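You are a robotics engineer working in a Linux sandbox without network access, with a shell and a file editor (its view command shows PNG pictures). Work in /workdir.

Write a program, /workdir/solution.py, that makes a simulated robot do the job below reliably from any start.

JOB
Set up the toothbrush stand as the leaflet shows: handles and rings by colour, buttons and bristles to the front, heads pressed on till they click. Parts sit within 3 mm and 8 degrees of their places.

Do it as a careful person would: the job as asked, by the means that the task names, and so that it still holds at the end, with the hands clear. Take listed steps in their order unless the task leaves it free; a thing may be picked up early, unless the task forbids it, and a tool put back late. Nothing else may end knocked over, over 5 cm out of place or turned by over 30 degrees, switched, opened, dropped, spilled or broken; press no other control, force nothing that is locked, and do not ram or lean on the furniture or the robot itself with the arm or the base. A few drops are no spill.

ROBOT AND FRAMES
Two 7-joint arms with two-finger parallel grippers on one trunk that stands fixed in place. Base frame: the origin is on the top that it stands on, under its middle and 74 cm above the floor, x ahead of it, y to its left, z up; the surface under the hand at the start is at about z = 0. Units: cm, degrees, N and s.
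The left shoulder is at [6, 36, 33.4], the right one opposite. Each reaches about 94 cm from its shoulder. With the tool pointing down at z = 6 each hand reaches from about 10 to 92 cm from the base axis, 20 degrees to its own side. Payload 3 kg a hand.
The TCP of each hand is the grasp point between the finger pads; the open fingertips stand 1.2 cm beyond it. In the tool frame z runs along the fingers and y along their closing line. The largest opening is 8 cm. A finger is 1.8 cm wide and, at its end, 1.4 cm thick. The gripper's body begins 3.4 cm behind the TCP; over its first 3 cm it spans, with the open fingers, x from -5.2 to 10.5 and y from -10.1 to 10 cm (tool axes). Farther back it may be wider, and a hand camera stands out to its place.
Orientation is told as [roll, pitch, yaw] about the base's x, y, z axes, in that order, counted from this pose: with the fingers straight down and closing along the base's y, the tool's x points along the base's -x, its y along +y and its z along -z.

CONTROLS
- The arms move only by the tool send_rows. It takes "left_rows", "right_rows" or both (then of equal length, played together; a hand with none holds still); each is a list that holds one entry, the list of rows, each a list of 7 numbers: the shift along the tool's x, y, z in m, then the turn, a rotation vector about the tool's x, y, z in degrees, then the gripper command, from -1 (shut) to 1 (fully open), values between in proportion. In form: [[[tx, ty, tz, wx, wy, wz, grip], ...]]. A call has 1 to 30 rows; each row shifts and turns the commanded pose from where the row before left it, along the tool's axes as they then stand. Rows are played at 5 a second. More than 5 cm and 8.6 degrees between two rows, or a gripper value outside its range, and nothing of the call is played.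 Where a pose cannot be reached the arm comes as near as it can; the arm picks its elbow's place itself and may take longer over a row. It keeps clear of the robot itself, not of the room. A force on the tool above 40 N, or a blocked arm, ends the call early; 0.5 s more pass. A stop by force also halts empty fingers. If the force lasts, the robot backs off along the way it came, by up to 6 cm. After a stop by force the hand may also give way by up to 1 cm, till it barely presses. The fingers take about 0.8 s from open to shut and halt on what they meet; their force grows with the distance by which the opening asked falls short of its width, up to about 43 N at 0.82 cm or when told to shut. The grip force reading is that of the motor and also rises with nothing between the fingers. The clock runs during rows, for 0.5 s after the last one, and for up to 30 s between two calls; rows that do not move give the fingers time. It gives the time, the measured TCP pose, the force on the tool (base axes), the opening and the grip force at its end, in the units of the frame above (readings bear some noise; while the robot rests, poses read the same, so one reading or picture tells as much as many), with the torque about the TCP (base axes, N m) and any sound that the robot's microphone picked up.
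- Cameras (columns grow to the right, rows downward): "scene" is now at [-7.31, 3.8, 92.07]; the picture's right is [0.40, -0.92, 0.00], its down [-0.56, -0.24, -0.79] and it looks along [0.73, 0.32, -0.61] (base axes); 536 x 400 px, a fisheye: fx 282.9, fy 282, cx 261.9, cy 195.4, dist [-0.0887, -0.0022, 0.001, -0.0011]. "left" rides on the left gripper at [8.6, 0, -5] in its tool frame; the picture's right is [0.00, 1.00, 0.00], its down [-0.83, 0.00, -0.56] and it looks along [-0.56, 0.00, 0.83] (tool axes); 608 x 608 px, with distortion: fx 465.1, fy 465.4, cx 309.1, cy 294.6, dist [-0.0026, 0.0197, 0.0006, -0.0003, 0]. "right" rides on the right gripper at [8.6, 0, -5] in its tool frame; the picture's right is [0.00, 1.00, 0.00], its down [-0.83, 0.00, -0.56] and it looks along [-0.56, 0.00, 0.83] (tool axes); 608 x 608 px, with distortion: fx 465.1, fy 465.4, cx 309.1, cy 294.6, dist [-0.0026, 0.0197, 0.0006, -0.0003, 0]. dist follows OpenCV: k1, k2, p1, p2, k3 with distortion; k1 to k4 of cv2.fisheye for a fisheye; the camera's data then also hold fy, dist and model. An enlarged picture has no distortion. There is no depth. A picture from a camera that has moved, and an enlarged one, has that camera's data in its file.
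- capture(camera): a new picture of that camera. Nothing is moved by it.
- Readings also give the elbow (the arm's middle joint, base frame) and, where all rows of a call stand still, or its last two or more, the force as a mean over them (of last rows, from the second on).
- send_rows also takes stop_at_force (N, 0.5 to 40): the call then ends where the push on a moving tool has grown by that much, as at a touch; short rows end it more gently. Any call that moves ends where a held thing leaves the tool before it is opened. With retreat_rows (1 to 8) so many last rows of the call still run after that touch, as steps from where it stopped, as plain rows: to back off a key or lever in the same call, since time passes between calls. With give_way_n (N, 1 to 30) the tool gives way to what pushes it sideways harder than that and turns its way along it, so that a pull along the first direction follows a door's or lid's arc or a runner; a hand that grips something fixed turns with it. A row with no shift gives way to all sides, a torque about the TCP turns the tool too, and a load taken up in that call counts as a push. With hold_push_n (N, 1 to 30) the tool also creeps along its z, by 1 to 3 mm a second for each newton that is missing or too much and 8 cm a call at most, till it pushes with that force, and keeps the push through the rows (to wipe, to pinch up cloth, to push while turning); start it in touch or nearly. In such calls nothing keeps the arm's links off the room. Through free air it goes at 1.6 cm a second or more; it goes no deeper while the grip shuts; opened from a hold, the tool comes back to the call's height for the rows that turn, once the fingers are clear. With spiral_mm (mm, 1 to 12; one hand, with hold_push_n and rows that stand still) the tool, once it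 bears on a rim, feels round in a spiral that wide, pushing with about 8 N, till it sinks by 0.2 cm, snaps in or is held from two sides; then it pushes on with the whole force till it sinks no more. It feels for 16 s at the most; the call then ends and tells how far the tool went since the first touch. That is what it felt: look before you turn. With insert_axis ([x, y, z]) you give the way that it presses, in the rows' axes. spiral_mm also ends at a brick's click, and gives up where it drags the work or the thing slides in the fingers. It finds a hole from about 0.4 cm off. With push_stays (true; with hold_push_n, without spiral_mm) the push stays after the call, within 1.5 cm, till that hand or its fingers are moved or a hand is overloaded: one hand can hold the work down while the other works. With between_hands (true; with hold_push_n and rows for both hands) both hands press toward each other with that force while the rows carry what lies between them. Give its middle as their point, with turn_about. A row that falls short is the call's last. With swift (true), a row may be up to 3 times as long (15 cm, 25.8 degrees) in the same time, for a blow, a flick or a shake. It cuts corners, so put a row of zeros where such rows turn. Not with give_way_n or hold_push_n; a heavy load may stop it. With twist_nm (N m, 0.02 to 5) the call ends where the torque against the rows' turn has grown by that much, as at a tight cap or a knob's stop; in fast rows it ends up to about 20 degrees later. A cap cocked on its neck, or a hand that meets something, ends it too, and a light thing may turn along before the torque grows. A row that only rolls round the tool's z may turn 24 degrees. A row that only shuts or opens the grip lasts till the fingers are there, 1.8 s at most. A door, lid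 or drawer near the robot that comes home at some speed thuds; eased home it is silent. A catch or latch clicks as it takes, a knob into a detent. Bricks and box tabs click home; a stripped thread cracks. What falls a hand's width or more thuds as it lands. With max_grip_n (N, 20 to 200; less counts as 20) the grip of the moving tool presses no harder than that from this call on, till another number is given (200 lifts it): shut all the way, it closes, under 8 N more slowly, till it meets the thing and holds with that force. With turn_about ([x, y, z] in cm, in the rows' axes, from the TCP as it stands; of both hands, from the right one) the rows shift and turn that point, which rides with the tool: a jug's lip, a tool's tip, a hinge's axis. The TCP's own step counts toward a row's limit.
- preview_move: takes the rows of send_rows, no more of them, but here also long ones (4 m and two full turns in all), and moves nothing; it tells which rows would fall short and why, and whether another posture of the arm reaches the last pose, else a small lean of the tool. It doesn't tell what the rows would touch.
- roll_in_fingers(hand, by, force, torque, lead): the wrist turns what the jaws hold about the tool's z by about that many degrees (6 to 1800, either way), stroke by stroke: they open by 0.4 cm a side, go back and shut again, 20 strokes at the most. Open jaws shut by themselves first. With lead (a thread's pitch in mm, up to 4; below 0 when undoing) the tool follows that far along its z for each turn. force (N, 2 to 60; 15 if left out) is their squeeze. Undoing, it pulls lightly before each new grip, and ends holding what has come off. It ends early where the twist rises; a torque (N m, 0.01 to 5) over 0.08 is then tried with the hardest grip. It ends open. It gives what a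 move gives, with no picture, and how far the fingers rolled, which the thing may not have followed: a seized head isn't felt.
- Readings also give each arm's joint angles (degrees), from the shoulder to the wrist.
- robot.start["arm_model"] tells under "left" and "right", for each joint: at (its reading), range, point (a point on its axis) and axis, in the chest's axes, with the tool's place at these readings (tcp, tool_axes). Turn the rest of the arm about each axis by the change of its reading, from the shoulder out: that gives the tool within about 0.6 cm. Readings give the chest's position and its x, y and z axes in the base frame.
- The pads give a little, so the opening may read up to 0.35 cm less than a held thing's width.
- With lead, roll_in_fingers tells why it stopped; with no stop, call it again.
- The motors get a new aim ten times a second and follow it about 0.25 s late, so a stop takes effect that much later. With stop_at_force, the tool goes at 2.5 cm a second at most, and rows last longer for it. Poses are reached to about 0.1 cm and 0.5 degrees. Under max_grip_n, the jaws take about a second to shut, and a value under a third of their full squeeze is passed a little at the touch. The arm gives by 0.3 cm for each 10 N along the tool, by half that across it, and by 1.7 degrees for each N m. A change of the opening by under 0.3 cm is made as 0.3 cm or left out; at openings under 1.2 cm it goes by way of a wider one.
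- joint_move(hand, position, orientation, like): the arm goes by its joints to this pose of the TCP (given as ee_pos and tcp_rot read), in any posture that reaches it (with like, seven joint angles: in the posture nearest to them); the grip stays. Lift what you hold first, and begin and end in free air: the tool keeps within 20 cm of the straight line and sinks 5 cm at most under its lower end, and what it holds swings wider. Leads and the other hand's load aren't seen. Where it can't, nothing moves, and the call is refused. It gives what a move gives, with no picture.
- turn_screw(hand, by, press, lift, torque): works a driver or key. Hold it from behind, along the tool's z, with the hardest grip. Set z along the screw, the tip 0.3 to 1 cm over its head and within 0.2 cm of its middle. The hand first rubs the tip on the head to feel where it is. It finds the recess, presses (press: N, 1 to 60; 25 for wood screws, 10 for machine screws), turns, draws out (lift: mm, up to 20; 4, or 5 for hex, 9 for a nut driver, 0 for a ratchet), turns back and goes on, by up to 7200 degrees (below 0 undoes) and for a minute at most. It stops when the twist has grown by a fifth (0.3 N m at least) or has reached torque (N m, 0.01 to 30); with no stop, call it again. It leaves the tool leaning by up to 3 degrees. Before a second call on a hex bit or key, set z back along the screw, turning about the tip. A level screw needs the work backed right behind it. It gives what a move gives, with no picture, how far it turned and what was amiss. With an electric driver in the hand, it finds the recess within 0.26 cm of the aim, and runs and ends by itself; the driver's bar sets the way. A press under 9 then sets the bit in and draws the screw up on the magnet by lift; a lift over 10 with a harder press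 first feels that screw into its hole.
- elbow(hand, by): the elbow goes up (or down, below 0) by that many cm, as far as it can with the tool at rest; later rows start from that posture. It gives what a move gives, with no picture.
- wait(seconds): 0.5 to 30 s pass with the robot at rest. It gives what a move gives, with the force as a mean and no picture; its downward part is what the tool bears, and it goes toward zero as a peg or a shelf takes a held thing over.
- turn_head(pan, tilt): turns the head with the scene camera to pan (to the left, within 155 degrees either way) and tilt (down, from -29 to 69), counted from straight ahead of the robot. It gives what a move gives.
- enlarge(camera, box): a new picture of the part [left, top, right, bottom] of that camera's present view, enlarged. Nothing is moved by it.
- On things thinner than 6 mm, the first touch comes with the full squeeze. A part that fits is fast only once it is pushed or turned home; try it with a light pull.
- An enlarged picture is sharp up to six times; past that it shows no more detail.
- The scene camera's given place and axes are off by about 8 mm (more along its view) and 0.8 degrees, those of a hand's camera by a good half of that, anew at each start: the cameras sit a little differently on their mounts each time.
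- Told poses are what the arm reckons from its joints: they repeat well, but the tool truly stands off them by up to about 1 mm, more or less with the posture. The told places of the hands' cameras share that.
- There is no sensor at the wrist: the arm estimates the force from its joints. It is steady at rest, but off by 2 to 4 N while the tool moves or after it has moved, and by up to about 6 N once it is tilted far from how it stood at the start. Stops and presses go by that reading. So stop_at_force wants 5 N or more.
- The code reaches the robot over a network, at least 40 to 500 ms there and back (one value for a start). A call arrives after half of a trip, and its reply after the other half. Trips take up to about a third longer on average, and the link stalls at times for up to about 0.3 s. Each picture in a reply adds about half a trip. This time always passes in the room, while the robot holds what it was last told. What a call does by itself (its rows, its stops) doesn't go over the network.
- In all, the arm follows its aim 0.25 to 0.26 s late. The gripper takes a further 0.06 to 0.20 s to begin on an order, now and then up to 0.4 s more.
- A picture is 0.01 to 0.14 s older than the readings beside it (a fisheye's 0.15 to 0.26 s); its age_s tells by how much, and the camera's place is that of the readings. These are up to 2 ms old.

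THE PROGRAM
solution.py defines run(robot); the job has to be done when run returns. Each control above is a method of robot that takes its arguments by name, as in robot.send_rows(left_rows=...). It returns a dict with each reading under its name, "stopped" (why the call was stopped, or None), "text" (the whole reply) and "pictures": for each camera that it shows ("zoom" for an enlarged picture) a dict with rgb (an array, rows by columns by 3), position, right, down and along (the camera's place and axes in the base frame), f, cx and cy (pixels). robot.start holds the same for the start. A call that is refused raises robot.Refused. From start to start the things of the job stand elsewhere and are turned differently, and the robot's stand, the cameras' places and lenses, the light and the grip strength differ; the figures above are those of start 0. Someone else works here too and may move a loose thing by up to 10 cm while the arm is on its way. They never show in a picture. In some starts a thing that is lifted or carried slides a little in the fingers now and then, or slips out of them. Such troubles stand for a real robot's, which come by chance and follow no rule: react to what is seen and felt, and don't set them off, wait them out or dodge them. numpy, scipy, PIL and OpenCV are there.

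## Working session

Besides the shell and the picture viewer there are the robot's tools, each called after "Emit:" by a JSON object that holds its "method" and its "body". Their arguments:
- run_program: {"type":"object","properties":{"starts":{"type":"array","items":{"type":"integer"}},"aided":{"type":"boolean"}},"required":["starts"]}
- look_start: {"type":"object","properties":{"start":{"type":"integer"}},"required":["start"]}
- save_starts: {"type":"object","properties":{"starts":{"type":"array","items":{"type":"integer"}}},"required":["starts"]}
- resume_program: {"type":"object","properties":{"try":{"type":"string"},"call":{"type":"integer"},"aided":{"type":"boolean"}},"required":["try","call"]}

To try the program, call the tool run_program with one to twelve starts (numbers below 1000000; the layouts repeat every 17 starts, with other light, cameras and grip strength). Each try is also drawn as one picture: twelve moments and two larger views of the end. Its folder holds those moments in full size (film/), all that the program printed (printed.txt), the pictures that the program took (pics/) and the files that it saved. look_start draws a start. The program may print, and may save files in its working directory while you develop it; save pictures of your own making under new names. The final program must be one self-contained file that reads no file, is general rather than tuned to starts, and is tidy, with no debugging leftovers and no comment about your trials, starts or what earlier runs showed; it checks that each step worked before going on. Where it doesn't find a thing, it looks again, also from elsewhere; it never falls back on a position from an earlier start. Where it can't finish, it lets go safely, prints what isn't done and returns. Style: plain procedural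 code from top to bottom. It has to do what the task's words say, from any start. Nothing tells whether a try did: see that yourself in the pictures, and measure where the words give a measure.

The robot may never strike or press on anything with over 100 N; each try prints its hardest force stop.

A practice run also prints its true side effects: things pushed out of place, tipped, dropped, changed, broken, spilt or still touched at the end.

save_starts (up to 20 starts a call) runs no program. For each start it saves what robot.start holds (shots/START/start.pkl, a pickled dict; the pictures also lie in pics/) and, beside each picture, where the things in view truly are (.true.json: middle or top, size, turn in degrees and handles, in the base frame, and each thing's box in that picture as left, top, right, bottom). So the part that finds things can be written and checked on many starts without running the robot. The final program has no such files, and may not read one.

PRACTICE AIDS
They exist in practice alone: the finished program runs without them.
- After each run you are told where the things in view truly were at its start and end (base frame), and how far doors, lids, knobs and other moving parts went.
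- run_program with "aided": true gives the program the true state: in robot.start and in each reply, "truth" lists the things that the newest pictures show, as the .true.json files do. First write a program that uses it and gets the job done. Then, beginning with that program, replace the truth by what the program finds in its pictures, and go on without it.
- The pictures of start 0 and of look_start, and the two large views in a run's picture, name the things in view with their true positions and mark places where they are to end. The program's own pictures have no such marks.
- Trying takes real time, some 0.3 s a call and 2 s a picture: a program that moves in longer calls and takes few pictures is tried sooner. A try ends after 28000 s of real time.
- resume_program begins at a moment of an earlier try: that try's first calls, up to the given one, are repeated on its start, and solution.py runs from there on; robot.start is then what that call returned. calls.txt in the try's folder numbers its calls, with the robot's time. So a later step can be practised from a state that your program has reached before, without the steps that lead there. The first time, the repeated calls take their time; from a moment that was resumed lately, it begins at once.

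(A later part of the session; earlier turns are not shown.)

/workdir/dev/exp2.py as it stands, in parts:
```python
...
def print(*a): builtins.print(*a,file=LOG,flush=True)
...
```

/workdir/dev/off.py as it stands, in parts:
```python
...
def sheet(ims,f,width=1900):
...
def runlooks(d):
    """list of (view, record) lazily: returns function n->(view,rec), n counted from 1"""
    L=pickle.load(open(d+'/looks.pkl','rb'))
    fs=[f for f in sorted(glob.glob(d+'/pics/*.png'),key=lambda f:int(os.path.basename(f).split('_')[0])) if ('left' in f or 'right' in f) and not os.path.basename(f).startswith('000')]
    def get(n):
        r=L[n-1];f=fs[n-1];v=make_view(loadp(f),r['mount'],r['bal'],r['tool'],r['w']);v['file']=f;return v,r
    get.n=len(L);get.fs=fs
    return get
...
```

View /workdir/runs/016_start10/film.png

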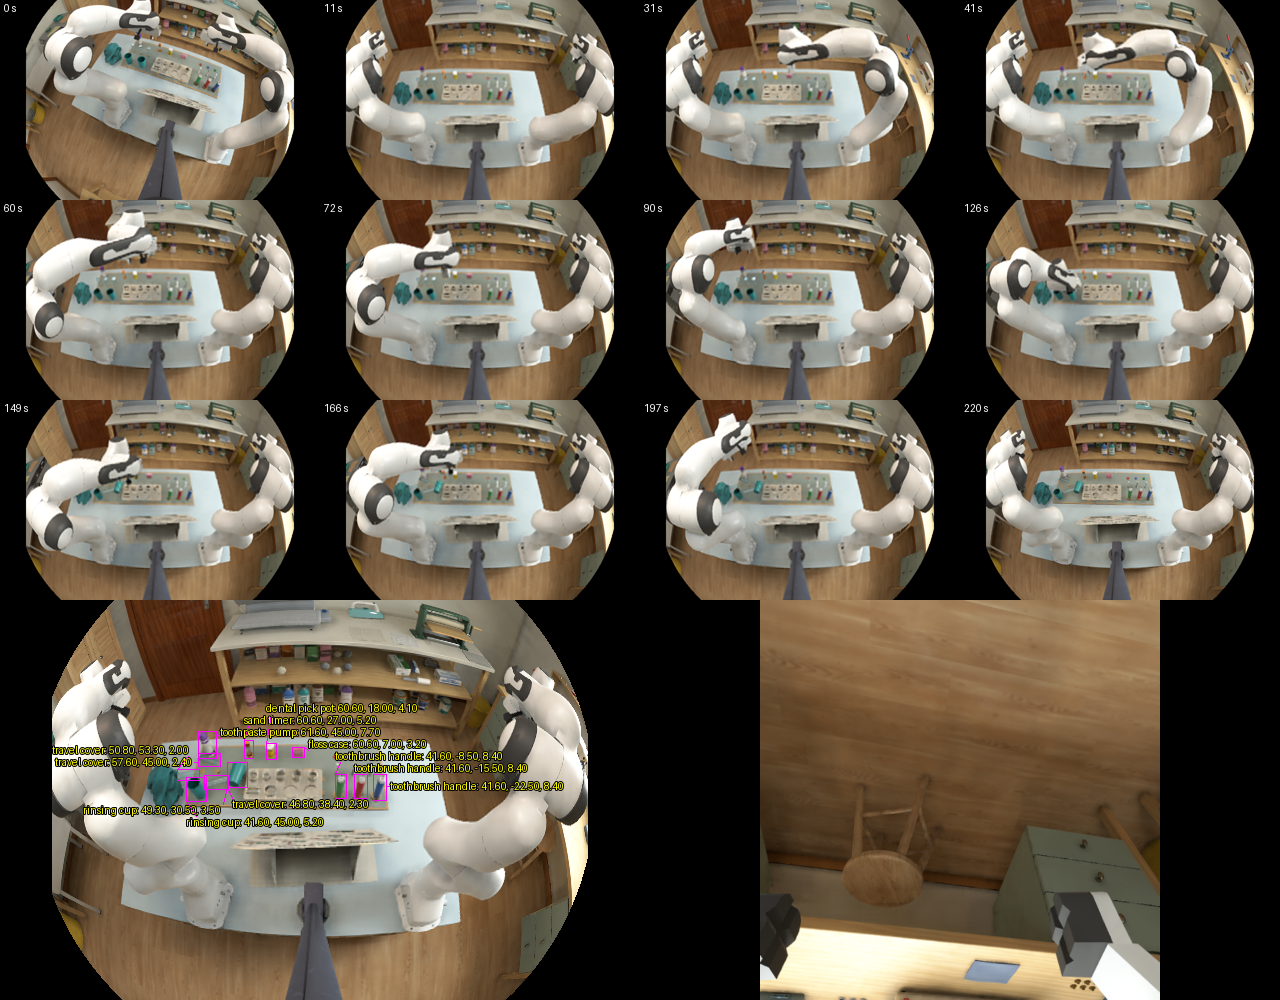

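```bash
cd /workdir && cat > /tmp/v.py <<'EOF'
exec(open('/workdir/dev/off.py').read())
g=runlooks('runs/016_start10')
ims=[cv2.imread(g.fs[n-1])[::-1,::-1,::-1] for n in (19,20,21,22,23,24)]
sheet(ims,'view/a.png',1900)
print(g.n)
for t in g(20)[1]['truth']: print(t)
EOF
python /tmp/v.py | cut -c1-260
```

```text
33
{'name': 'toothbrush handle', 'centre': [41.6, -15.5, 8.4], 'size': [2.7, 2.7, 15.0], 'yaw': 90.0, 'tilt': 0, 'foot_top_z': [0.9, 15.9]}
{'name': 'marker ring', 'centre': [60.1, -8.0, 1.3], 'size': [2.0, 2.0, 0.8], 'yaw': 90.0, 'tilt': 0, 'foot_top_z': [0.9, 1.7]}
{'name': 'travel cover', 'centre': [46.8, 38.4, 2.3], 'size': [2.9, 2.9, 10.0], 'yaw': -162.0, 'tilt': 90, 'foot_top_z': [0.7, 4.0]}
{'name': 'toothbrush handle', 'centre': [41.6, -8.5, 8.4], 'size': [2.7, 2.7, 15.0], 'yaw': 90.0, 'tilt': 0, 'foot_top_z': [0.9, 15.9]}
{'name': 'marker ring', 'centre': [60.1, -21.0, 1.3], 'size': [2.0, 2.0, 0.8], 'yaw': 90.0, 'tilt': 0, 'foot_top_z': [0.9, 1.7]}
{'name': 'travel cover', 'centre': [57.6, 45.0, 2.4], 'size': [2.9, 2.9, 10.0], 'yaw': 160.0, 'tilt': 90, 'foot_top_z': [0.3, 4.4]}
{'name': 'toothbrush handle', 'centre': [41.6, -22.5, 8.4], 'size': [2.7, 2.7, 15.0], 'yaw': 90.0, 'tilt': 0, 'foot_top_z': [0.9, 15.9]}
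{'name': 'marker ring', 'centre': [60.1, -14.5, 1.3], 'size': [2.0, 2.0, 0.8], 'yaw': 90.0, 'tilt': 0, 'foot_top_z': [0.9, 1.7]}
{'name': 'travel cover', 'centre': [50.8, 53.3, 2.0], 'size': [2.9, 2.9, 10.0], 'yaw': 0.0, 'tilt': 98, 'foot_top_z': [-0.7, 4.7]}
{'name': 'rinsing cup', 'centre': [49.3, 30.5, 3.5], 'size': [5.7, 5.6, 8.5], 'yaw': 71.0, 'tilt': 87, 'foot_top_z': [-0.1, 7.2]}
{'name': 'rinsing cup', 'centre': [41.6, 45.0, 5.2], 'size': [5.7, 5.6, 8.5], 'yaw': 90.0, 'tilt': 0, 'foot_top_z': [0.9, 9.4]}
{'name': 'toothpaste pump', 'centre': [61.6, 45.0, 7.7], 'size': [3.6, 3.6, 13.6], 'yaw': 90.0, 'tilt': 0, 'foot_top_z': [0.9, 14.5]}
{'name': 'sand timer', 'centre': [60.6, 27.0, 5.2], 'size': [2.1, 2.1, 8.6], 'yaw': 90.0, 'tilt': 0, 'foot_top_z': [0.9, 9.5]}
{'name': 'dental pick pot', 'centre': [60.6, 18.0, 4.1], 'size': [3.2, 3.2, 6.4], 'yaw': 90.0, 'tilt': 0, 'foot_top_z': [0.9, 7.3]}
{'name': 'floss case', 'centre': [60.6, 7.0, 3.2], 'size': [4.2, 1.6, 4.6], 'yaw': 90.0, 'tilt': 0, 'foot_top_z': [0.9, 5.5]}
{'name': 'brush head', 'centre': [51.7, -21.0, 4.4], 'size': [1.4, 1.6, 6.9], 'yaw': 90.0, 'tilt': 0, 'foot_top_z': [0.9, 7.8]}
```

View /workdir/view/a.png

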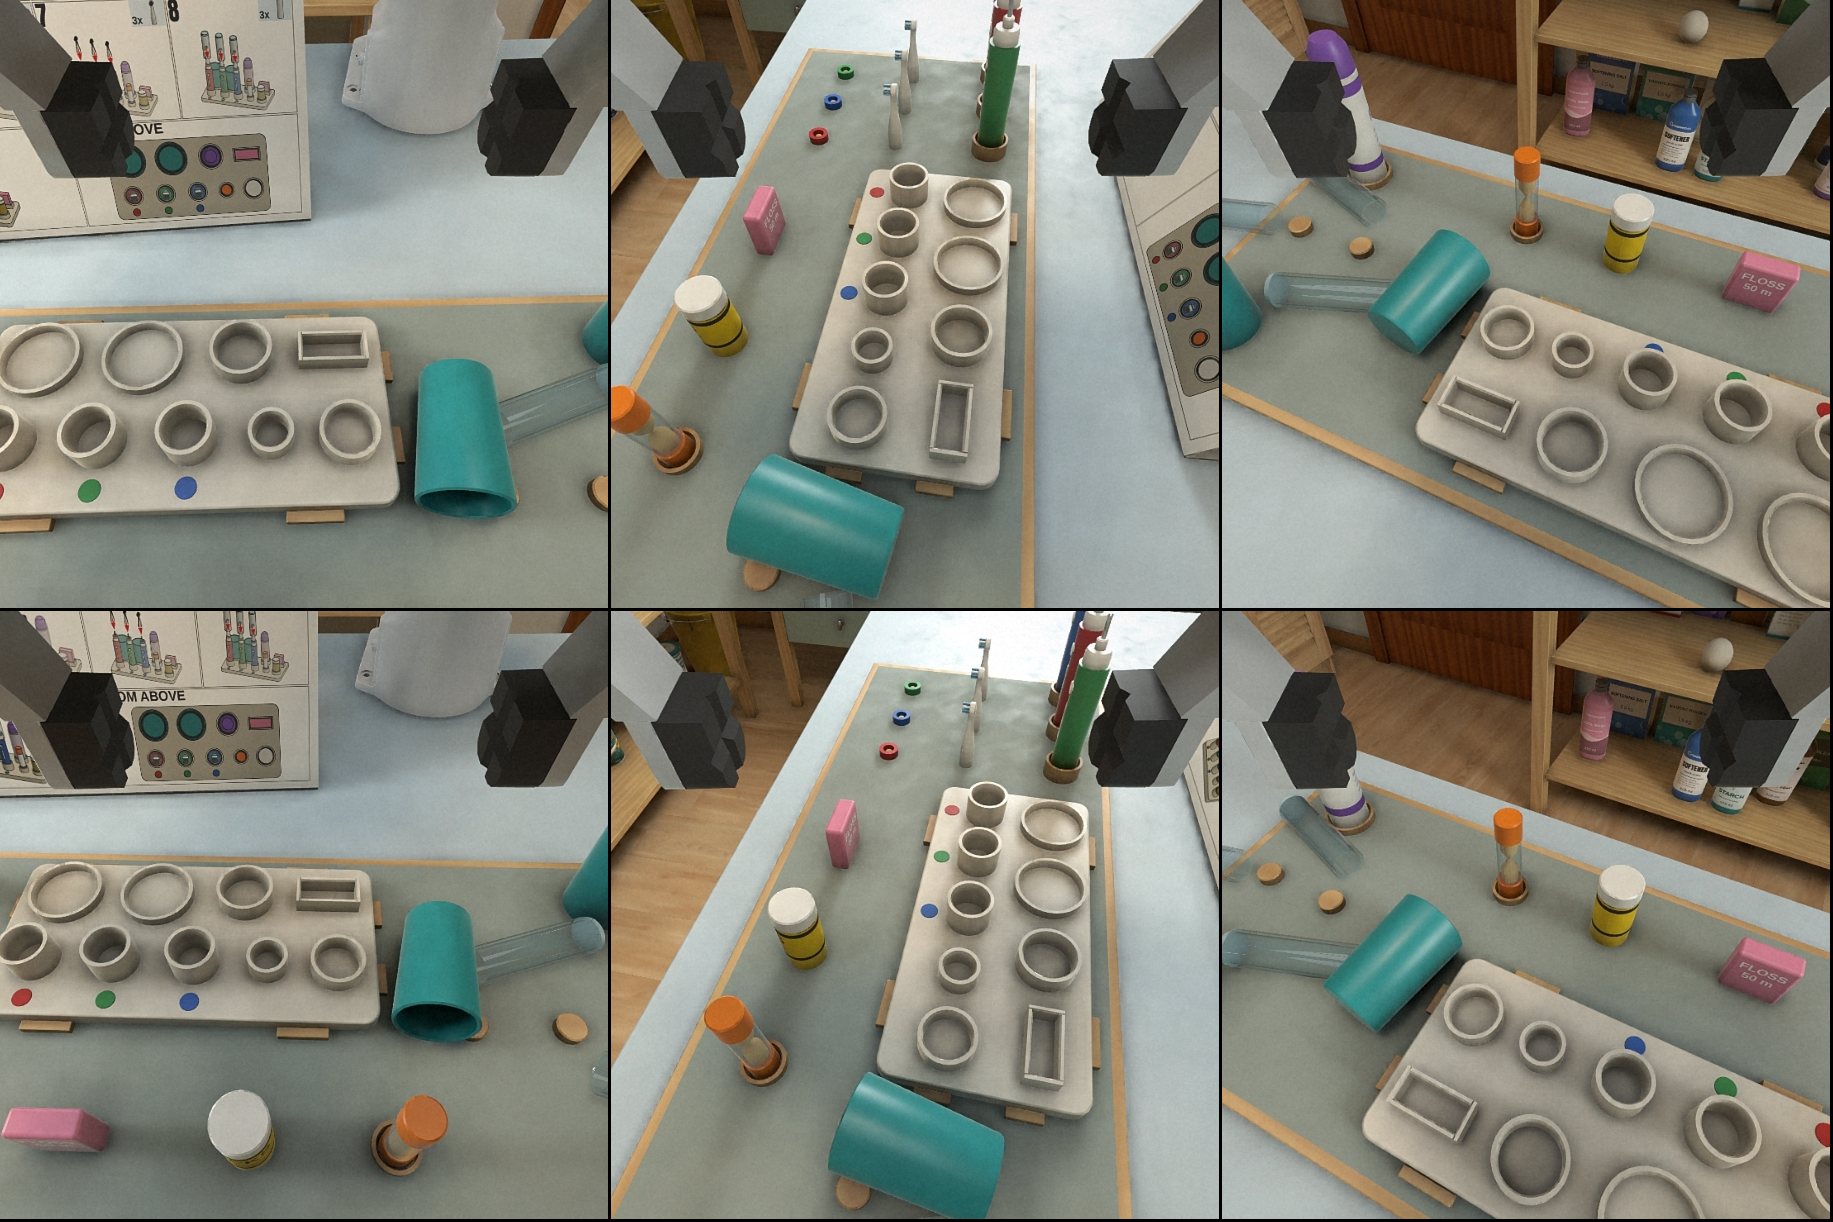

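```bash
cd /workdir && for s in 7 10206 101 102 103 104 105 106 107 14 15; do echo "### $s"; awk '/ == /{p=$3" "$4} /<<<|False|FAILED|SEARCH|None|Error|Traceback|J7|thud|left the tool|NOTE/{ if (!(p ~ /(green|blue) head/ && $0 ~ /<<</) && p !~ /blue handle/) print p": "$0}' runs/016_start$s/log.txt | cut -c1-210 | head -9; done; echo; grep -h "held#" runs/016_*/log.txt | awk '{gsub(/[\[\],]/,""); if ($3>0.2||$3<-0.2||$5>0.25||$5<-0.25||$7>2||$7<-2||$6>2.5||$6<-2.5) print}' | cut -c1-150
```

```text
### 7
red head:  525.4   look#65 [51.64, -28.01, 0.86] y1.5 l0.0 0.67 | T [-0.1, -13.0, 0.1] y90.0 l0 <<<
red head:  537.6   held#67 [0.07, 0.0, 0.03] [-0.1, 0.3, -0.0] 0.47 w 1.12  | T [2.9, -22.0, -18.4] y90.0 l0 <<<
red head:  550.5   check#68 True [0.05, -0.07, -0.01] yaw -0.0 lean 0.3 0.61 | T [2.8, -22.0, -14.5] y90.0 l0 <<<
### 10206
red head:  544.6   held#72 [0.04, -0.04, 0.42] [-0.8, -4.9, -0.0] 0.50 w 1.14  | T [-0.0, -0.1, 0.5] y89.0 l2 <<<
red head:  546.1   held#73 [0.03, -0.06, 0.42] [-0.3, -5.0, -0.0] 0.52 w 1.14  | T [-0.1, -0.0, 0.5] y89.0 l5 <<<
### 101
### 102
red head:  553.2   look#71 [51.61, -24.52, 0.78] y-0.2 l0.1 0.64 | T [-0.0, -6.5, 0.2] y90.0 l0 <<<
red head:  566.1   held#73 [-0.02, 0.01, -0.03] [-0.3, -0.0, 0.0] 0.43 w 1.16  | T [2.9, -22.0, -18.4] y90.0 l0 <<<
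red head:  579.4   check#74 True [0.01, -0.02, 0.01] yaw 0.0 lean 0.0 0.60 | T [2.8, -22.0, -14.5] y90.0 l0 <<<
### 103
red head:  509.7   held#67 [-0.0, 0.03, 0.4] [1.0, -6.1, 0.0] 0.51 w 1.14  | T [-0.1, -0.0, 0.5] y89.0 l2 <<<
red head:  511.0   held#68 [-0.0, 0.03, 0.38] [1.6, -6.0, -0.0] 0.56 w 1.14  | T [-0.1, -0.0, 0.5] y89.0 l6 <<<
red head:  517.0   held#69 [0.01, 0.04, 0.36] [1.5, -5.9, -0.0] 0.52 w 1.14  | T [-0.2, 0.1, 0.4] y89.0 l6 <<<
### 104
### 105
red head:  480.7   look#65 [51.6, -18.09, 0.79] y-0.8 l0.1 0.65 | T [-0.0, -12.9, 0.2] y90.0 l0 <<<
red head:  492.6   held#67 [0.03, 0.02, 0.03] [0.6, 0.1, 0.0] 0.53 w 1.12  | T [2.9, -21.9, -18.4] y90.0 l0 <<<
red head:  505.8   check#68 True [0.05, -0.04, -0.01] yaw -0.0 lean 0.2 0.64 | T [2.8, -21.9, -14.4] y90.0 l0 <<<
red cover:  614.7   held#80 [-0.04, 0.02, -0.51] [0.3, -2.1, 0.0] 0.56 w 2.91  | T [-0.0, 0.1, -0.5] y60.0 l1 <<<
red cover:  616.0   held#81 [0.0, 0.01, -0.52] [0.5, -1.9, 0.0] 0.44 w 2.91  | T [-0.0, 0.1, -0.4] y60.0 l2 <<<
red cover:  629.0   held#82 [0.0, 0.01, -0.51] [0.5, -2.1, 0.0] 0.47 w 2.91  | T [-0.2, 0.1, -0.4] y60.0 l1 <<<
red cover:  642.2   held#83 [0.17, 0.08, -0.71] [0.4, -6.3, 0.0] 0.53 w 2.91  | T [0.0, 0.0, -0.7] y60.0 l1 <<<
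blue cover:  741.8 FAILED blue cover
### 106
blue head:  612.1   pick False w 3.23
blue head:  624.1   SEARCH blue head [51.49, -24.4, 0.9] y-0.1 l0.1 1s
### 107
red head:  558.1   look#65 [51.51, -18.09, 0.79] y1.7 l0.2 0.65 | T [0.1, -12.9, 0.2] y90.0 l0 <<<
red head:  574.0   held#67 [0.05, 0.03, 0.03] [1.2, 0.1, 0.0] 0.44 w 1.15  | T [2.9, -21.8, -18.3] y90.0 l0 <<<
red head:  588.3   check#68 True [0.12, 0.02, 0.0] yaw -0.0 lean 0.6 0.61 | T [2.8, -21.9, -14.5] y90.0 l0 <<<
### 14
### 15

 207.4   held#27 -0.06 0.05 0.52 -0.2 1.0 -0.0 0.71 w 4.12  | T 0.1 0.1 -0.0 y90.0 l0
 208.8   held#28 -0.03 0.04 0.53 -0.2 1.1 -0.3 0.68 w 4.12  | T 0.1 0.1 0.0 y90.0 l1
 203.2   held#27 -0.12 0.02 0.64 0.1 0.2 0.0 0.74 w 4.11  | T 0.1 0.0 0.0 y90.0 l1
 204.6   held#28 -0.11 0.0 0.65 0.1 0.4 0.0 0.73 w 4.11  | T 0.1 0.0 -0.0 y90.0 l1
 544.6   held#72 0.04 -0.04 0.42 -0.8 -4.9 -0.0 0.50 w 1.14  | T -0.0 -0.1 0.5 y89.0 l2 <<<
 546.1   held#73 0.03 -0.06 0.42 -0.3 -5.0 -0.0 0.52 w 1.14  | T -0.1 -0.0 0.5 y89.0 l5 <<<
 509.7   held#67 -0.0 0.03 0.4 1.0 -6.1 0.0 0.51 w 1.14  | T -0.1 -0.0 0.5 y89.0 l2 <<<
 511.0   held#68 -0.0 0.03 0.38 1.6 -6.0 -0.0 0.56 w 1.14  | T -0.1 -0.0 0.5 y89.0 l6 <<<
 517.0   held#69 0.01 0.04 0.36 1.5 -5.9 -0.0 0.52 w 1.14  | T -0.2 0.1 0.4 y89.0 l6 <<<
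 614.7   held#80 -0.04 0.02 -0.51 0.3 -2.1 0.0 0.56 w 2.91  | T -0.0 0.1 -0.5 y60.0 l1 <<<
 616.0   held#81 0.0 0.01 -0.52 0.5 -1.9 0.0 0.44 w 2.91  | T -0.0 0.1 -0.4 y60.0 l2 <<<
 629.0   held#82 0.0 0.01 -0.51 0.5 -2.1 0.0 0.47 w 2.91  | T -0.2 0.1 -0.4 y60.0 l1 <<<
 642.2   held#83 0.17 0.08 -0.71 0.4 -6.3 0.0 0.53 w 2.91  | T 0.0 0.0 -0.7 y60.0 l1 <<<
 615.8   held#71 -0.05 0.04 0.27 0.3 -2.5 0.0 0.54 w 1.12  | T 3.1 -27.9 -18.1 y90.0 l0 <<<
 617.7   held#72 -0.08 0.01 0.25 0.5 -2.6 -0.0 0.51 w 1.12  | T 3.0 -27.9 -18.5 y90.0 l0 <<<
```

```bash
cd /workdir && for s in 7 10206 101 102 103 104 105 106 107 14 15; do echo "### $s: $(awk '/== floss/{p=1} /== pump/{p=0} p' runs/016_start$s/log.txt | grep -E 'plan|look#|pre#|pick|held#' | cut -c8-75 | tr -s ' ' | tr '\n' ';')"; done | cut -c1-420; awk '/== blue head/{p=1} /== red cover/{p=0} p' runs/016_start106/log.txt | cut -c1-200 | head -12;  awk '/== red cover/{p=1} /== green cover/{p=0} p' runs/016_start105/log.txt | cut -c1-200
```

```text
### 7:  plan ('right', 'side', 0, 'tilt', 0, 'z', 4.2, 'turn', 0) 0.8s; look#25 [60.67, -13.01, 0.86] y-0.2 l0.1 0.77 | T [-0.1, 0.0, 0.0]; pre#26 [-0.06, 0.03, -0.02] 0.78; pick True w 4.12; held#27 [-0.05, 0.0, -0.04] [0.0, -0.1, 0.0] 0.64 w 4.12 | T [-0.;
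### 10206:  plan ('left', 'side', 0, 'tilt', 0, 'z', 4.2, 'turn', 0) 0.8s; look#25 [60.58, -2.99, 0.97] y0.3 l0.2 0.76 | T [0.0, -0.0, -0.1] ; pre#26 [0.01, -0.01, 0.04] 0.75; pick True w 4.15; held#27 [-0.12, 0.02, 0.64] [0.1, 0.2, 0.0] 0.74 w 4.11 | T [0.1,; held#28 [-0.11, 0.0, 0.65] [0.1, 0.4, 0.0] 0.73 w 4.11 | T [0.1, ;
### 101:  plan ('right', 'side', 0, 'tilt', 0, 'z', 4.2, 'turn', 0) 0.8s; look#25 [47.83, -9.75, 0.86] y-44.9 l0.1 0.74 | T [-0.0, 0.1, 0.0]; pre#26 [0.0, -0.02, 0.03] 0.74; pick True w 4.13; held#27 [0.02, 0.05, 0.03] [-0.1, 0.2, 0.1] 0.69 w 4.13 | T [-0.1;
### 102:  plan ('left', 'side', 0, 'tilt', 0, 'z', 4.2, 'turn', 0) 0.8s; look#25 [60.61, -3.07, 0.95] y-0.1 l0.2 0.77 | T [-0.0, 0.1, -0.0]; pre#26 [-0.05, 0.04, -0.02] 0.78; pick True w 4.12; held#27 [-0.06, 0.05, 0.52] [-0.2, 1.0, -0.0] 0.71 w 4.12 | T [0.; held#28 [-0.03, 0.04, 0.53] [-0.2, 1.1, -0.3] 0.68 w 4.12 | T [0.;
### 103:  plan ('left', 'side', 0, 'tilt', 0, 'z', 4.2, 'turn', 0) 0.8s; look#25 [60.6, -3.05, 0.98] y-0.4 l0.0 0.64 | T [0.0, 0.1, -0.1] y; pre#26 [-0.01, 0.01, -0.01] 0.70; pick True w 4.14; held#27 [-0.05, -0.04, -0.04] [-0.0, -0.1, -0.1] 0.61 w 4.14 | T ;
### 104:  plan ('left', 'side', 0, 'tilt', 0, 'z', 4.2, 'turn', 0) 0.8s; look#25 [60.63, -3.08, 1.01] y0.4 l0.2 0.78 | T [-0.0, 0.1, -0.1] ; pre#26 [-0.02, 0.01, -0.02] 0.78; pick True w 4.15; held#27 [-0.05, -0.01, 0.0] [0.3, -0.2, -0.3] 0.64 w 4.15 | T [0.;
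### 105:  plan ('left', 'side', 0, 'tilt', 0, 'z', 4.2, 'turn', 0) 0.9s; look#25 [60.73, -3.02, 0.9] y0.1 l0.1 0.77 | T [-0.1, 0.0, 0.0] y9; pre#26 [-0.03, -0.0, 0.02] 0.77; pick True w 4.13; held#27 [-0.03, 0.01, 0.05] [-0.2, -0.1, -0.2] 0.67 w 4.13 | T [-;
### 106:  plan ('left', 'side', 0, 'tilt', 0, 'z', 4.2, 'turn', 0) 0.8s; look#25 [60.65, -3.01, 0.95] y-0.1 l0.1 0.75 | T [-0.1, 0.0, -0.1]; pre#26 [-0.0, 0.01, 0.02] 0.75; pick True w 4.14; held#27 [-0.01, 0.01, 0.02] [-0.0, -0.1, -0.0] 0.57 w 4.14 | T [-;
### 107:  plan ('left', 'side', 0, 'tilt', 0, 'z', 4.2, 'turn', 0) 0.8s; look#25 [60.53, -3.08, 0.93] y-0.2 l0.1 0.74 | T [0.1, 0.1, -0.0] ; pre#26 [0.01, 0.02, -0.01] 0.75; pick True w 4.12; held#27 [0.03, 0.04, 0.04] [-0.3, 0.2, 0.1] 0.66 w 4.12 | T [0.0,;
### 14:  plan ('right', 'side', 0, 'tilt', 0, 'z', 4.2, 'turn', 0) 0.8s; look#25 [47.79, -9.65, 0.84] y-45.4 l0.1 0.79 | T [0.0, 0.1, 0.1] ; pre#26 [0.01, -0.02, 0.0] 0.76; pick True w 4.14; held#27 [0.01, -0.0, 0.05] [-0.0, 0.1, 0.0] 0.68 w 4.14 | T [0.0,;
### 15:  plan ('right', 'side', 0, 'tilt', 0, 'z', 4.2, 'turn', 0) 0.8s; look#25 [47.75, -9.6, 0.88] y-44.8 l0.1 0.79 | T [0.0, -0.0, 0.0] ; pre#26 [0.0, 0.01, 0.01] 0.78; pick True w 4.14; held#27 [-0.05, 0.02, -0.04] [0.0, -0.0, 0.0] 0.68 w 4.14 | T [0.;
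 601.3 == blue head
 601.3   plan ('right', 'side', 0, 'tilt', 0, 'z', 3.9, 'turn', 0) 2.4s
 612.1   look#73 [38.8, -24.18, 0.9] y0.0 l0.1 -0.09 | T [10.0, 15.2, 14.7] y88.0 l0 <<<
 612.1   pick False w 3.23
 624.1   SEARCH blue head [51.49, -24.4, 0.9] y-0.1 l0.1 1s
 624.1   plan ('right', 'side', 0, 'tilt', 0, 'z', 3.9, 'turn', 0) 2.4s
 636.9   look#77 [51.55, -24.45, 0.91] y-0.1 l0.1 0.54 | T [-2.8, 15.5, 14.6] y88.0 l0 <<<
 636.9   front 0.0 -> [51.55, -24.45, 0.91] y1.4 l0.1
 641.8     mv r [51.54, -24.45, 4.81] err [-0.04, -0.04, -0.07] F [-0.5, -0.2, 0.4] w 3.23 [-31, 29, 39, 139, -46, 25, -134] ['stop_at_force']  
 641.8   pre#78 [0.0, 0.01, 0.01] 0.67
 645.9   pick True w 1.14
 653.0   held#79 [-0.02, -0.05, -0.02] [0.5, -0.0, -0.0] 0.45 w 1.14  | T [0.2, -12.0, -3.9] y88.0 l0 <<<
 579.6 == red cover
 586.1     mv r [49.0, 3.08, 40.0] err [-0.01, -0.23, -0.36] F [-1.0, 0.2, 0.4] w 2.4 [-15, 7, 60, 104, -7, 73, -133] []  
 591.0     mv r [46.0, -68.0, 40.0] err [0.15, -0.24, 0.0] F [-0.2, 0.2, -0.7] w 2.4 [-57, -8, 18, 117, 2, 71, -132] []  
 591.0   plan ('left', 'side', 30, 'tilt', 0, 'z', 8.4, 'turn', -30) 4.6s
 596.8     mv l [52.69, 29.8, 40.0] err [-0.24, 0.03, 0.12] F [3.0, -1.9, -0.7] w 4.9 [13, -16, -5, 126, -1, 70, -142] []  
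 598.7     mv l [52.69, 29.8, 13.68] err [-0.25, -0.04, 0.08] F [1.2, 0.1, -1.1] w 4.9 [13, 7, -5, 143, 2, 30, -144] []  
 599.7   look#77 [52.67, 29.78, 0.78] y0.1 l0.4 0.70 | T [-0.1, 0.0, 0.1] y90.0 l0
 603.7     mv l [52.73, 29.81, 9.18] err [0.09, 0.07, 0.07] F [0.9, -1.4, 0.5] w 4.9 [12, 14, -4, 143, 3, 23, -144] ['stop_at_force']  
 603.7   pre#78 [-0.03, -0.01, 0.04] 0.69
 607.3   pick True w 2.91
 613.4   held#79 [-0.04, 0.01, 0.01] [0.4, 0.2, 0.0] 0.49 w 2.91  | T [-0.2, 0.0, 0.1] y60.0 l1
 613.4   seat [48.82, -9.0, 13.49] y0.1 l0.6 0.74 hy 0.5
 614.7   held#80 [-0.04, 0.02, -0.51] [0.3, -2.1, 0.0] 0.56 w 2.91  | T [-0.0, 0.1, -0.5] y60.0 l1 <<<
 614.7   seat [48.8, -9.01, 13.49] y0.1 l0.2 0.74 hy 0.5
 616.0   held#81 [0.0, 0.01, -0.52] [0.5, -1.9, 0.0] 0.44 w 2.91  | T [-0.0, 0.1, -0.4] y60.0 l2 <<<
 616.0   seat [48.81, -9.0, 13.49] y0.1 l0.6 0.74 hy 0.5
 624.1     mv l [48.91, -9.02, 21.32] err [0.07, -0.15, 0.57] F [3.0, 0.1, 0.7] w 2.91 [32, 20, 15, 110, -9, 50, -128] ['stop_at_force'] stopped in row 30 (left hand): the force on the tool changed by
 629.0   held#82 [0.0, 0.01, -0.51] [0.5, -2.1, 0.0] 0.47 w 2.91  | T [-0.2, 0.1, -0.4] y60.0 l1 <<<
 629.0   seat [48.82, -9.0, 13.49] y0.1 l0.2 0.68 hy 0.5
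 637.2     mv l [48.87, -9.0, 21.33] err [0.02, -0.08, 0.56] F [2.2, -1.4, 0.2] w 2.91 [31, 20, 17, 111, -9, 49, -128] ['stop_at_force'] stopped in row 30 (left hand): the force on the tool changed by
 642.2   held#83 [0.17, 0.08, -0.71] [0.4, -6.3, 0.0] 0.53 w 2.91  | T [0.0, 0.0, -0.7] y60.0 l1 <<<
 642.2   seat [48.84, -9.03, 13.49] y0.1 l0.6 0.69 hy 0.5
 643.5   held#84 [0.04, 0.03, -0.08] [0.4, -1.6, 0.0] 0.58 w 2.91  | T [-0.1, -0.0, -0.0] y60.0 l5
 643.5   seat [48.84, -9.01, 13.49] y0.1 l0.2 0.75 hy 0.5
 644.8   held#85 [0.04, 0.03, -0.06] [0.3, -1.5, 0.0] 0.50 w 2.91  | T [-0.2, -0.0, -0.0] y60.0 l1
 644.8   seat [48.83, -9.0, 13.49] y0.1 l0.1 0.74 hy 0.5
 652.9     mv l [48.81, -8.98, 21.79] err [-0.04, 0.03, 0.14] F [3.4, -2.0, 0.4] w 2.91 [30, 20, 18, 111, -9, 49, -128] ['stop_at_force']  
 655.8   check#86 True [-0.07, 0.02, -0.11] yaw -0.0 lean 0.6 0.67 | T [-0.1, -0.0, 0.1] y60.0 l0
```

```bash
cd /workdir && cat > /tmp/v.py <<'EOF'
exec(open('/workdir/dev/off.py').read())
ims=[]
for d,ns in (('runs/016_start103',(66,67)),('runs/016_start105',(79,80,93)),('runs/016_start106',(75,))):
    g=runlooks(d)
    ims+=[cv2.resize(cv2.imread(g.fs[n-1])[::-1,::-1,::-1][:420,150:450],None,fx=2,fy=2,interpolation=cv2.INTER_CUBIC) for n in ns]
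sheet(ims,'view/a.png',1900)
EOF
python /tmp/v.py | cut -c1-260
```

```text
(no output)
```

View /workdir/view/a.png

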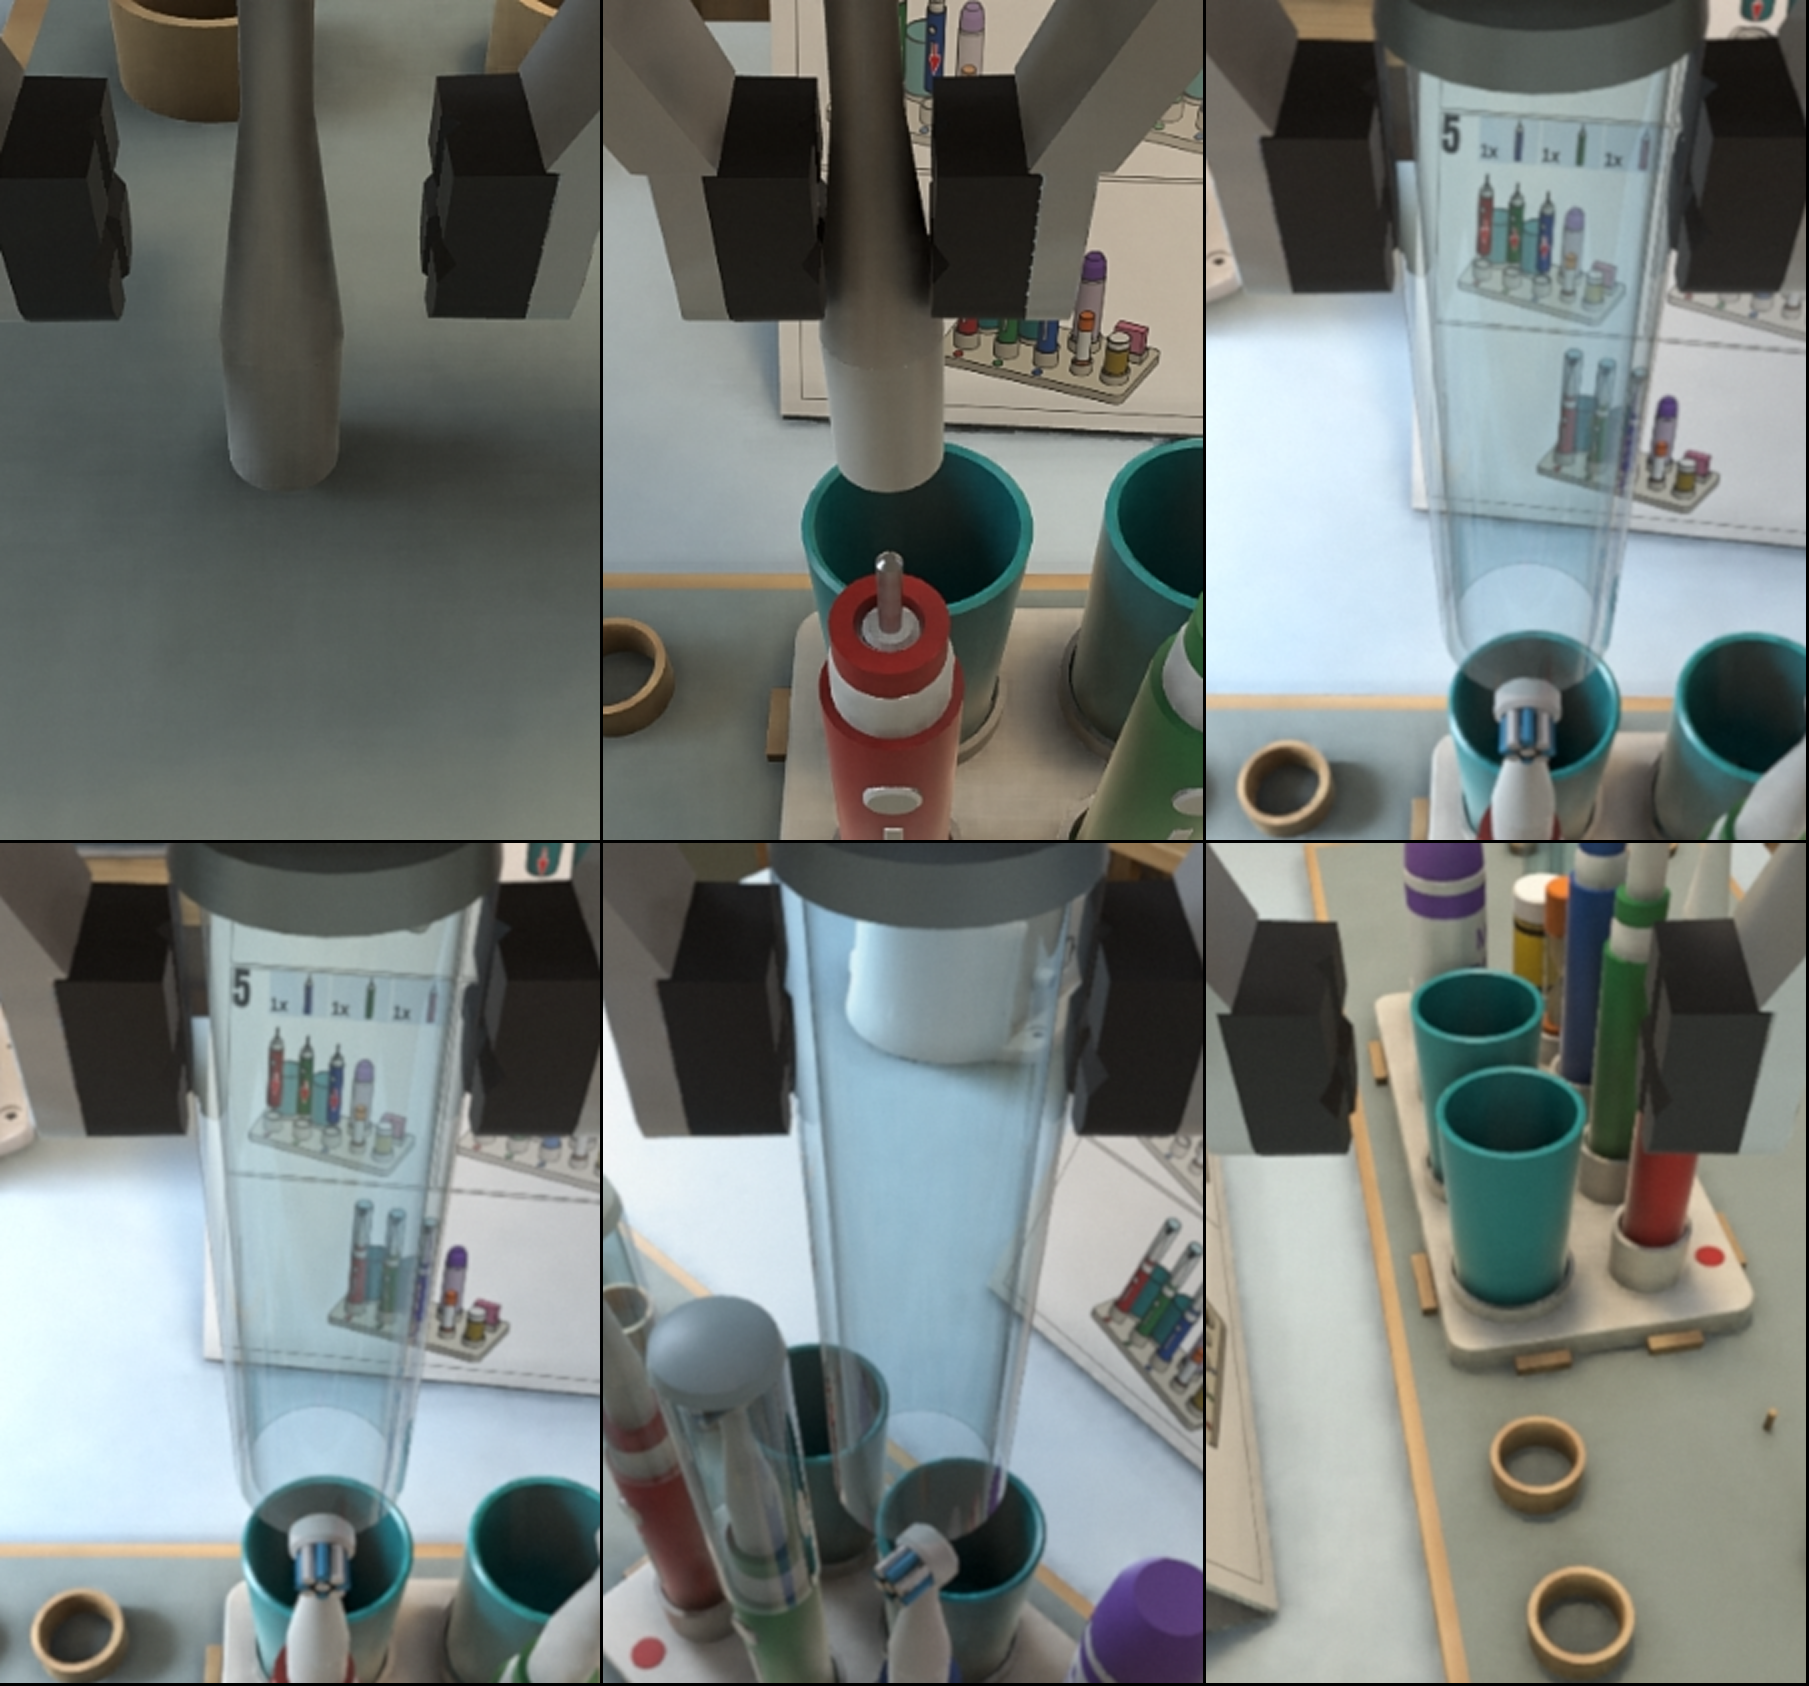

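```bash
cd /workdir && grep -E "==|look#|held#|SEARCH|False" runs/015_start10206/log.txt | head -24 | cut -c1-150; awk '/== floss/{p=1} /== pump/{p=0} p' runs/016_start102/log.txt | cut -c1-170; cat > /tmp/v.py <<'EOF'
exec(open('/workdir/dev/off.py').read())
ims=[]
for d,ns in (('runs/016_start102',(25,26,27)),('runs/016_start104',(27,37,38))):
    g=runlooks(d)
    ims+=[cv2.imread(g.fs[n-1])[::-1,::-1,::-1][:440] for n in ns]
sheet(ims,'view/a.png',1900)
EOF
python /tmp/v.py
```

```text
  92.8 == first cup
 128.6   look#17 [41.54, 24.0, 1.07] y0.2 l0.0 0.82 | T [0.1, -0.0, -0.1] y90.0 l0
 142.5   held#19 [-0.0, -0.03, -0.01] [0.7, -0.1, -0.0] 0.70 w 5.63  | T [0.1, -0.0, -0.1] y120.0 l1
 149.2 == second cup
 161.6   look#21 [41.54, 35.04, 1.06] y0.2 l0.0 0.84 | T [0.1, -0.0, -0.1] y90.0 l0
 178.4   held#23 [0.01, 0.05, 0.0] [-0.3, -0.0, 0.0] 0.60 w 5.63  | T [0.1, -0.1, -0.1] y45.0 l0
 185.2 == floss
 192.4   look#25 [60.56, -2.98, 1.03] y0.1 l0.2 0.75 | T [0.0, -0.0, -0.1] y90.0 l0
 205.0   held#27 [-0.01, 0.0, -0.01] [0.4, 0.1, -0.2] 0.59 w 4.15  | T [0.1, 0.0, -0.1] y90.0 l0
 212.0 == pump
 221.1   look#29 [61.63, 35.01, 1.06] y0.2 l0.3 0.84 | T [0.0, -0.0, -0.2] y90.0 l0
 236.4   held#31 [-0.01, -0.02, -0.08] [0.3, 0.1, 0.0] 0.78 w 3.55  | T [0.0, -0.0, -0.1] y90.0 l1
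 243.7 == pot
 255.2   look#33 [60.54, 8.03, 1.04] y0.2 l0.0 0.85 | T [0.1, -0.0, -0.1] y90.0 l0
 265.8   held#35 [0.09, 0.01, -0.04] [0.1, -0.2, -0.0] 0.82 w 3.16  | T [-0.0, -0.0, -0.1] y90.0 l0
 273.0 == timer
 283.4   look#37 [60.55, 17.03, 1.02] y0.2 l0.3 0.70 | T [0.0, -0.0, -0.1] y90.0 l0
 301.7   held#39 [0.02, 0.06, -0.06] [0.1, 0.1, 0.0] 0.74 w 2.11  | T [0.0, 0.0, -0.2] y-30.0 l0
 308.8 == red handle
 325.2   look#41 [41.55, -25.45, 0.71] y-0.4 l0.1 0.74 | T [0.0, -0.1, 0.2] y90.0 l0
 340.8   held#43 [0.03, -0.02, -0.07] [-0.3, 0.7, -0.0] 0.74 w 2.62  | T [0.1, -0.0, 0.2] y91.0 l0
 348.7 == green handle
 356.8   look#45 [41.52, -18.48, 0.71] y1.2 l0.1 0.75 | T [0.1, -0.0, 0.2] y90.0 l0
 371.8   held#47 [-0.02, -0.1, -0.02] [-0.8, 0.3, 0.0] 0.76 w 2.64  | T [0.1, -0.0, 0.2] y90.0 l1
 187.2 == floss
 187.2   plan ('left', 'side', 0, 'tilt', 0, 'z', 4.2, 'turn', 0) 0.8s
 194.8   look#25 [60.61, -3.07, 0.95] y-0.1 l0.2 0.77 | T [-0.0, 0.1, -0.0] y90.0 l0
 198.5     mv l [60.59, -3.07, 5.15] err [-0.07, 0.01, -0.03] F [0.5, -0.2, 0.6] w 6.2 [26, 44, 11, 98, -12, 39, -137] ['stop_at_force']  
 198.5   pre#26 [-0.05, 0.04, -0.02] 0.78
 202.4   pick True w 4.12
 207.4   held#27 [-0.06, 0.05, 0.52] [-0.2, 1.0, -0.0] 0.71 w 4.12  | T [0.1, 0.1, -0.0] y90.0 l0
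 207.4   seat [42.48, 12.74, 2.38] y0.0 l0.0 
 208.8   held#28 [-0.03, 0.04, 0.53] [-0.2, 1.1, -0.3] 0.68 w 4.12  | T [0.1, 0.1, 0.0] y90.0 l1
 208.8   seat [42.47, 12.75, 2.4] y0.0 l0.0 
 213.1     mv l [42.51, 12.79, 7.08] err [-0.01, 0.08, -0.04] F [0.0, -0.6, 1.4] w 4.12 [17, 14, 14, 149, -8, 19, -142] ['stop_at_force'] stopped in row 9 (left hand): th
 216.0   check#29 True [-0.02, 0.04, -0.03] yaw -0.3 lean 0.1 0.60 | T [0.0, 0.0, -0.1] y90.0 l0
```

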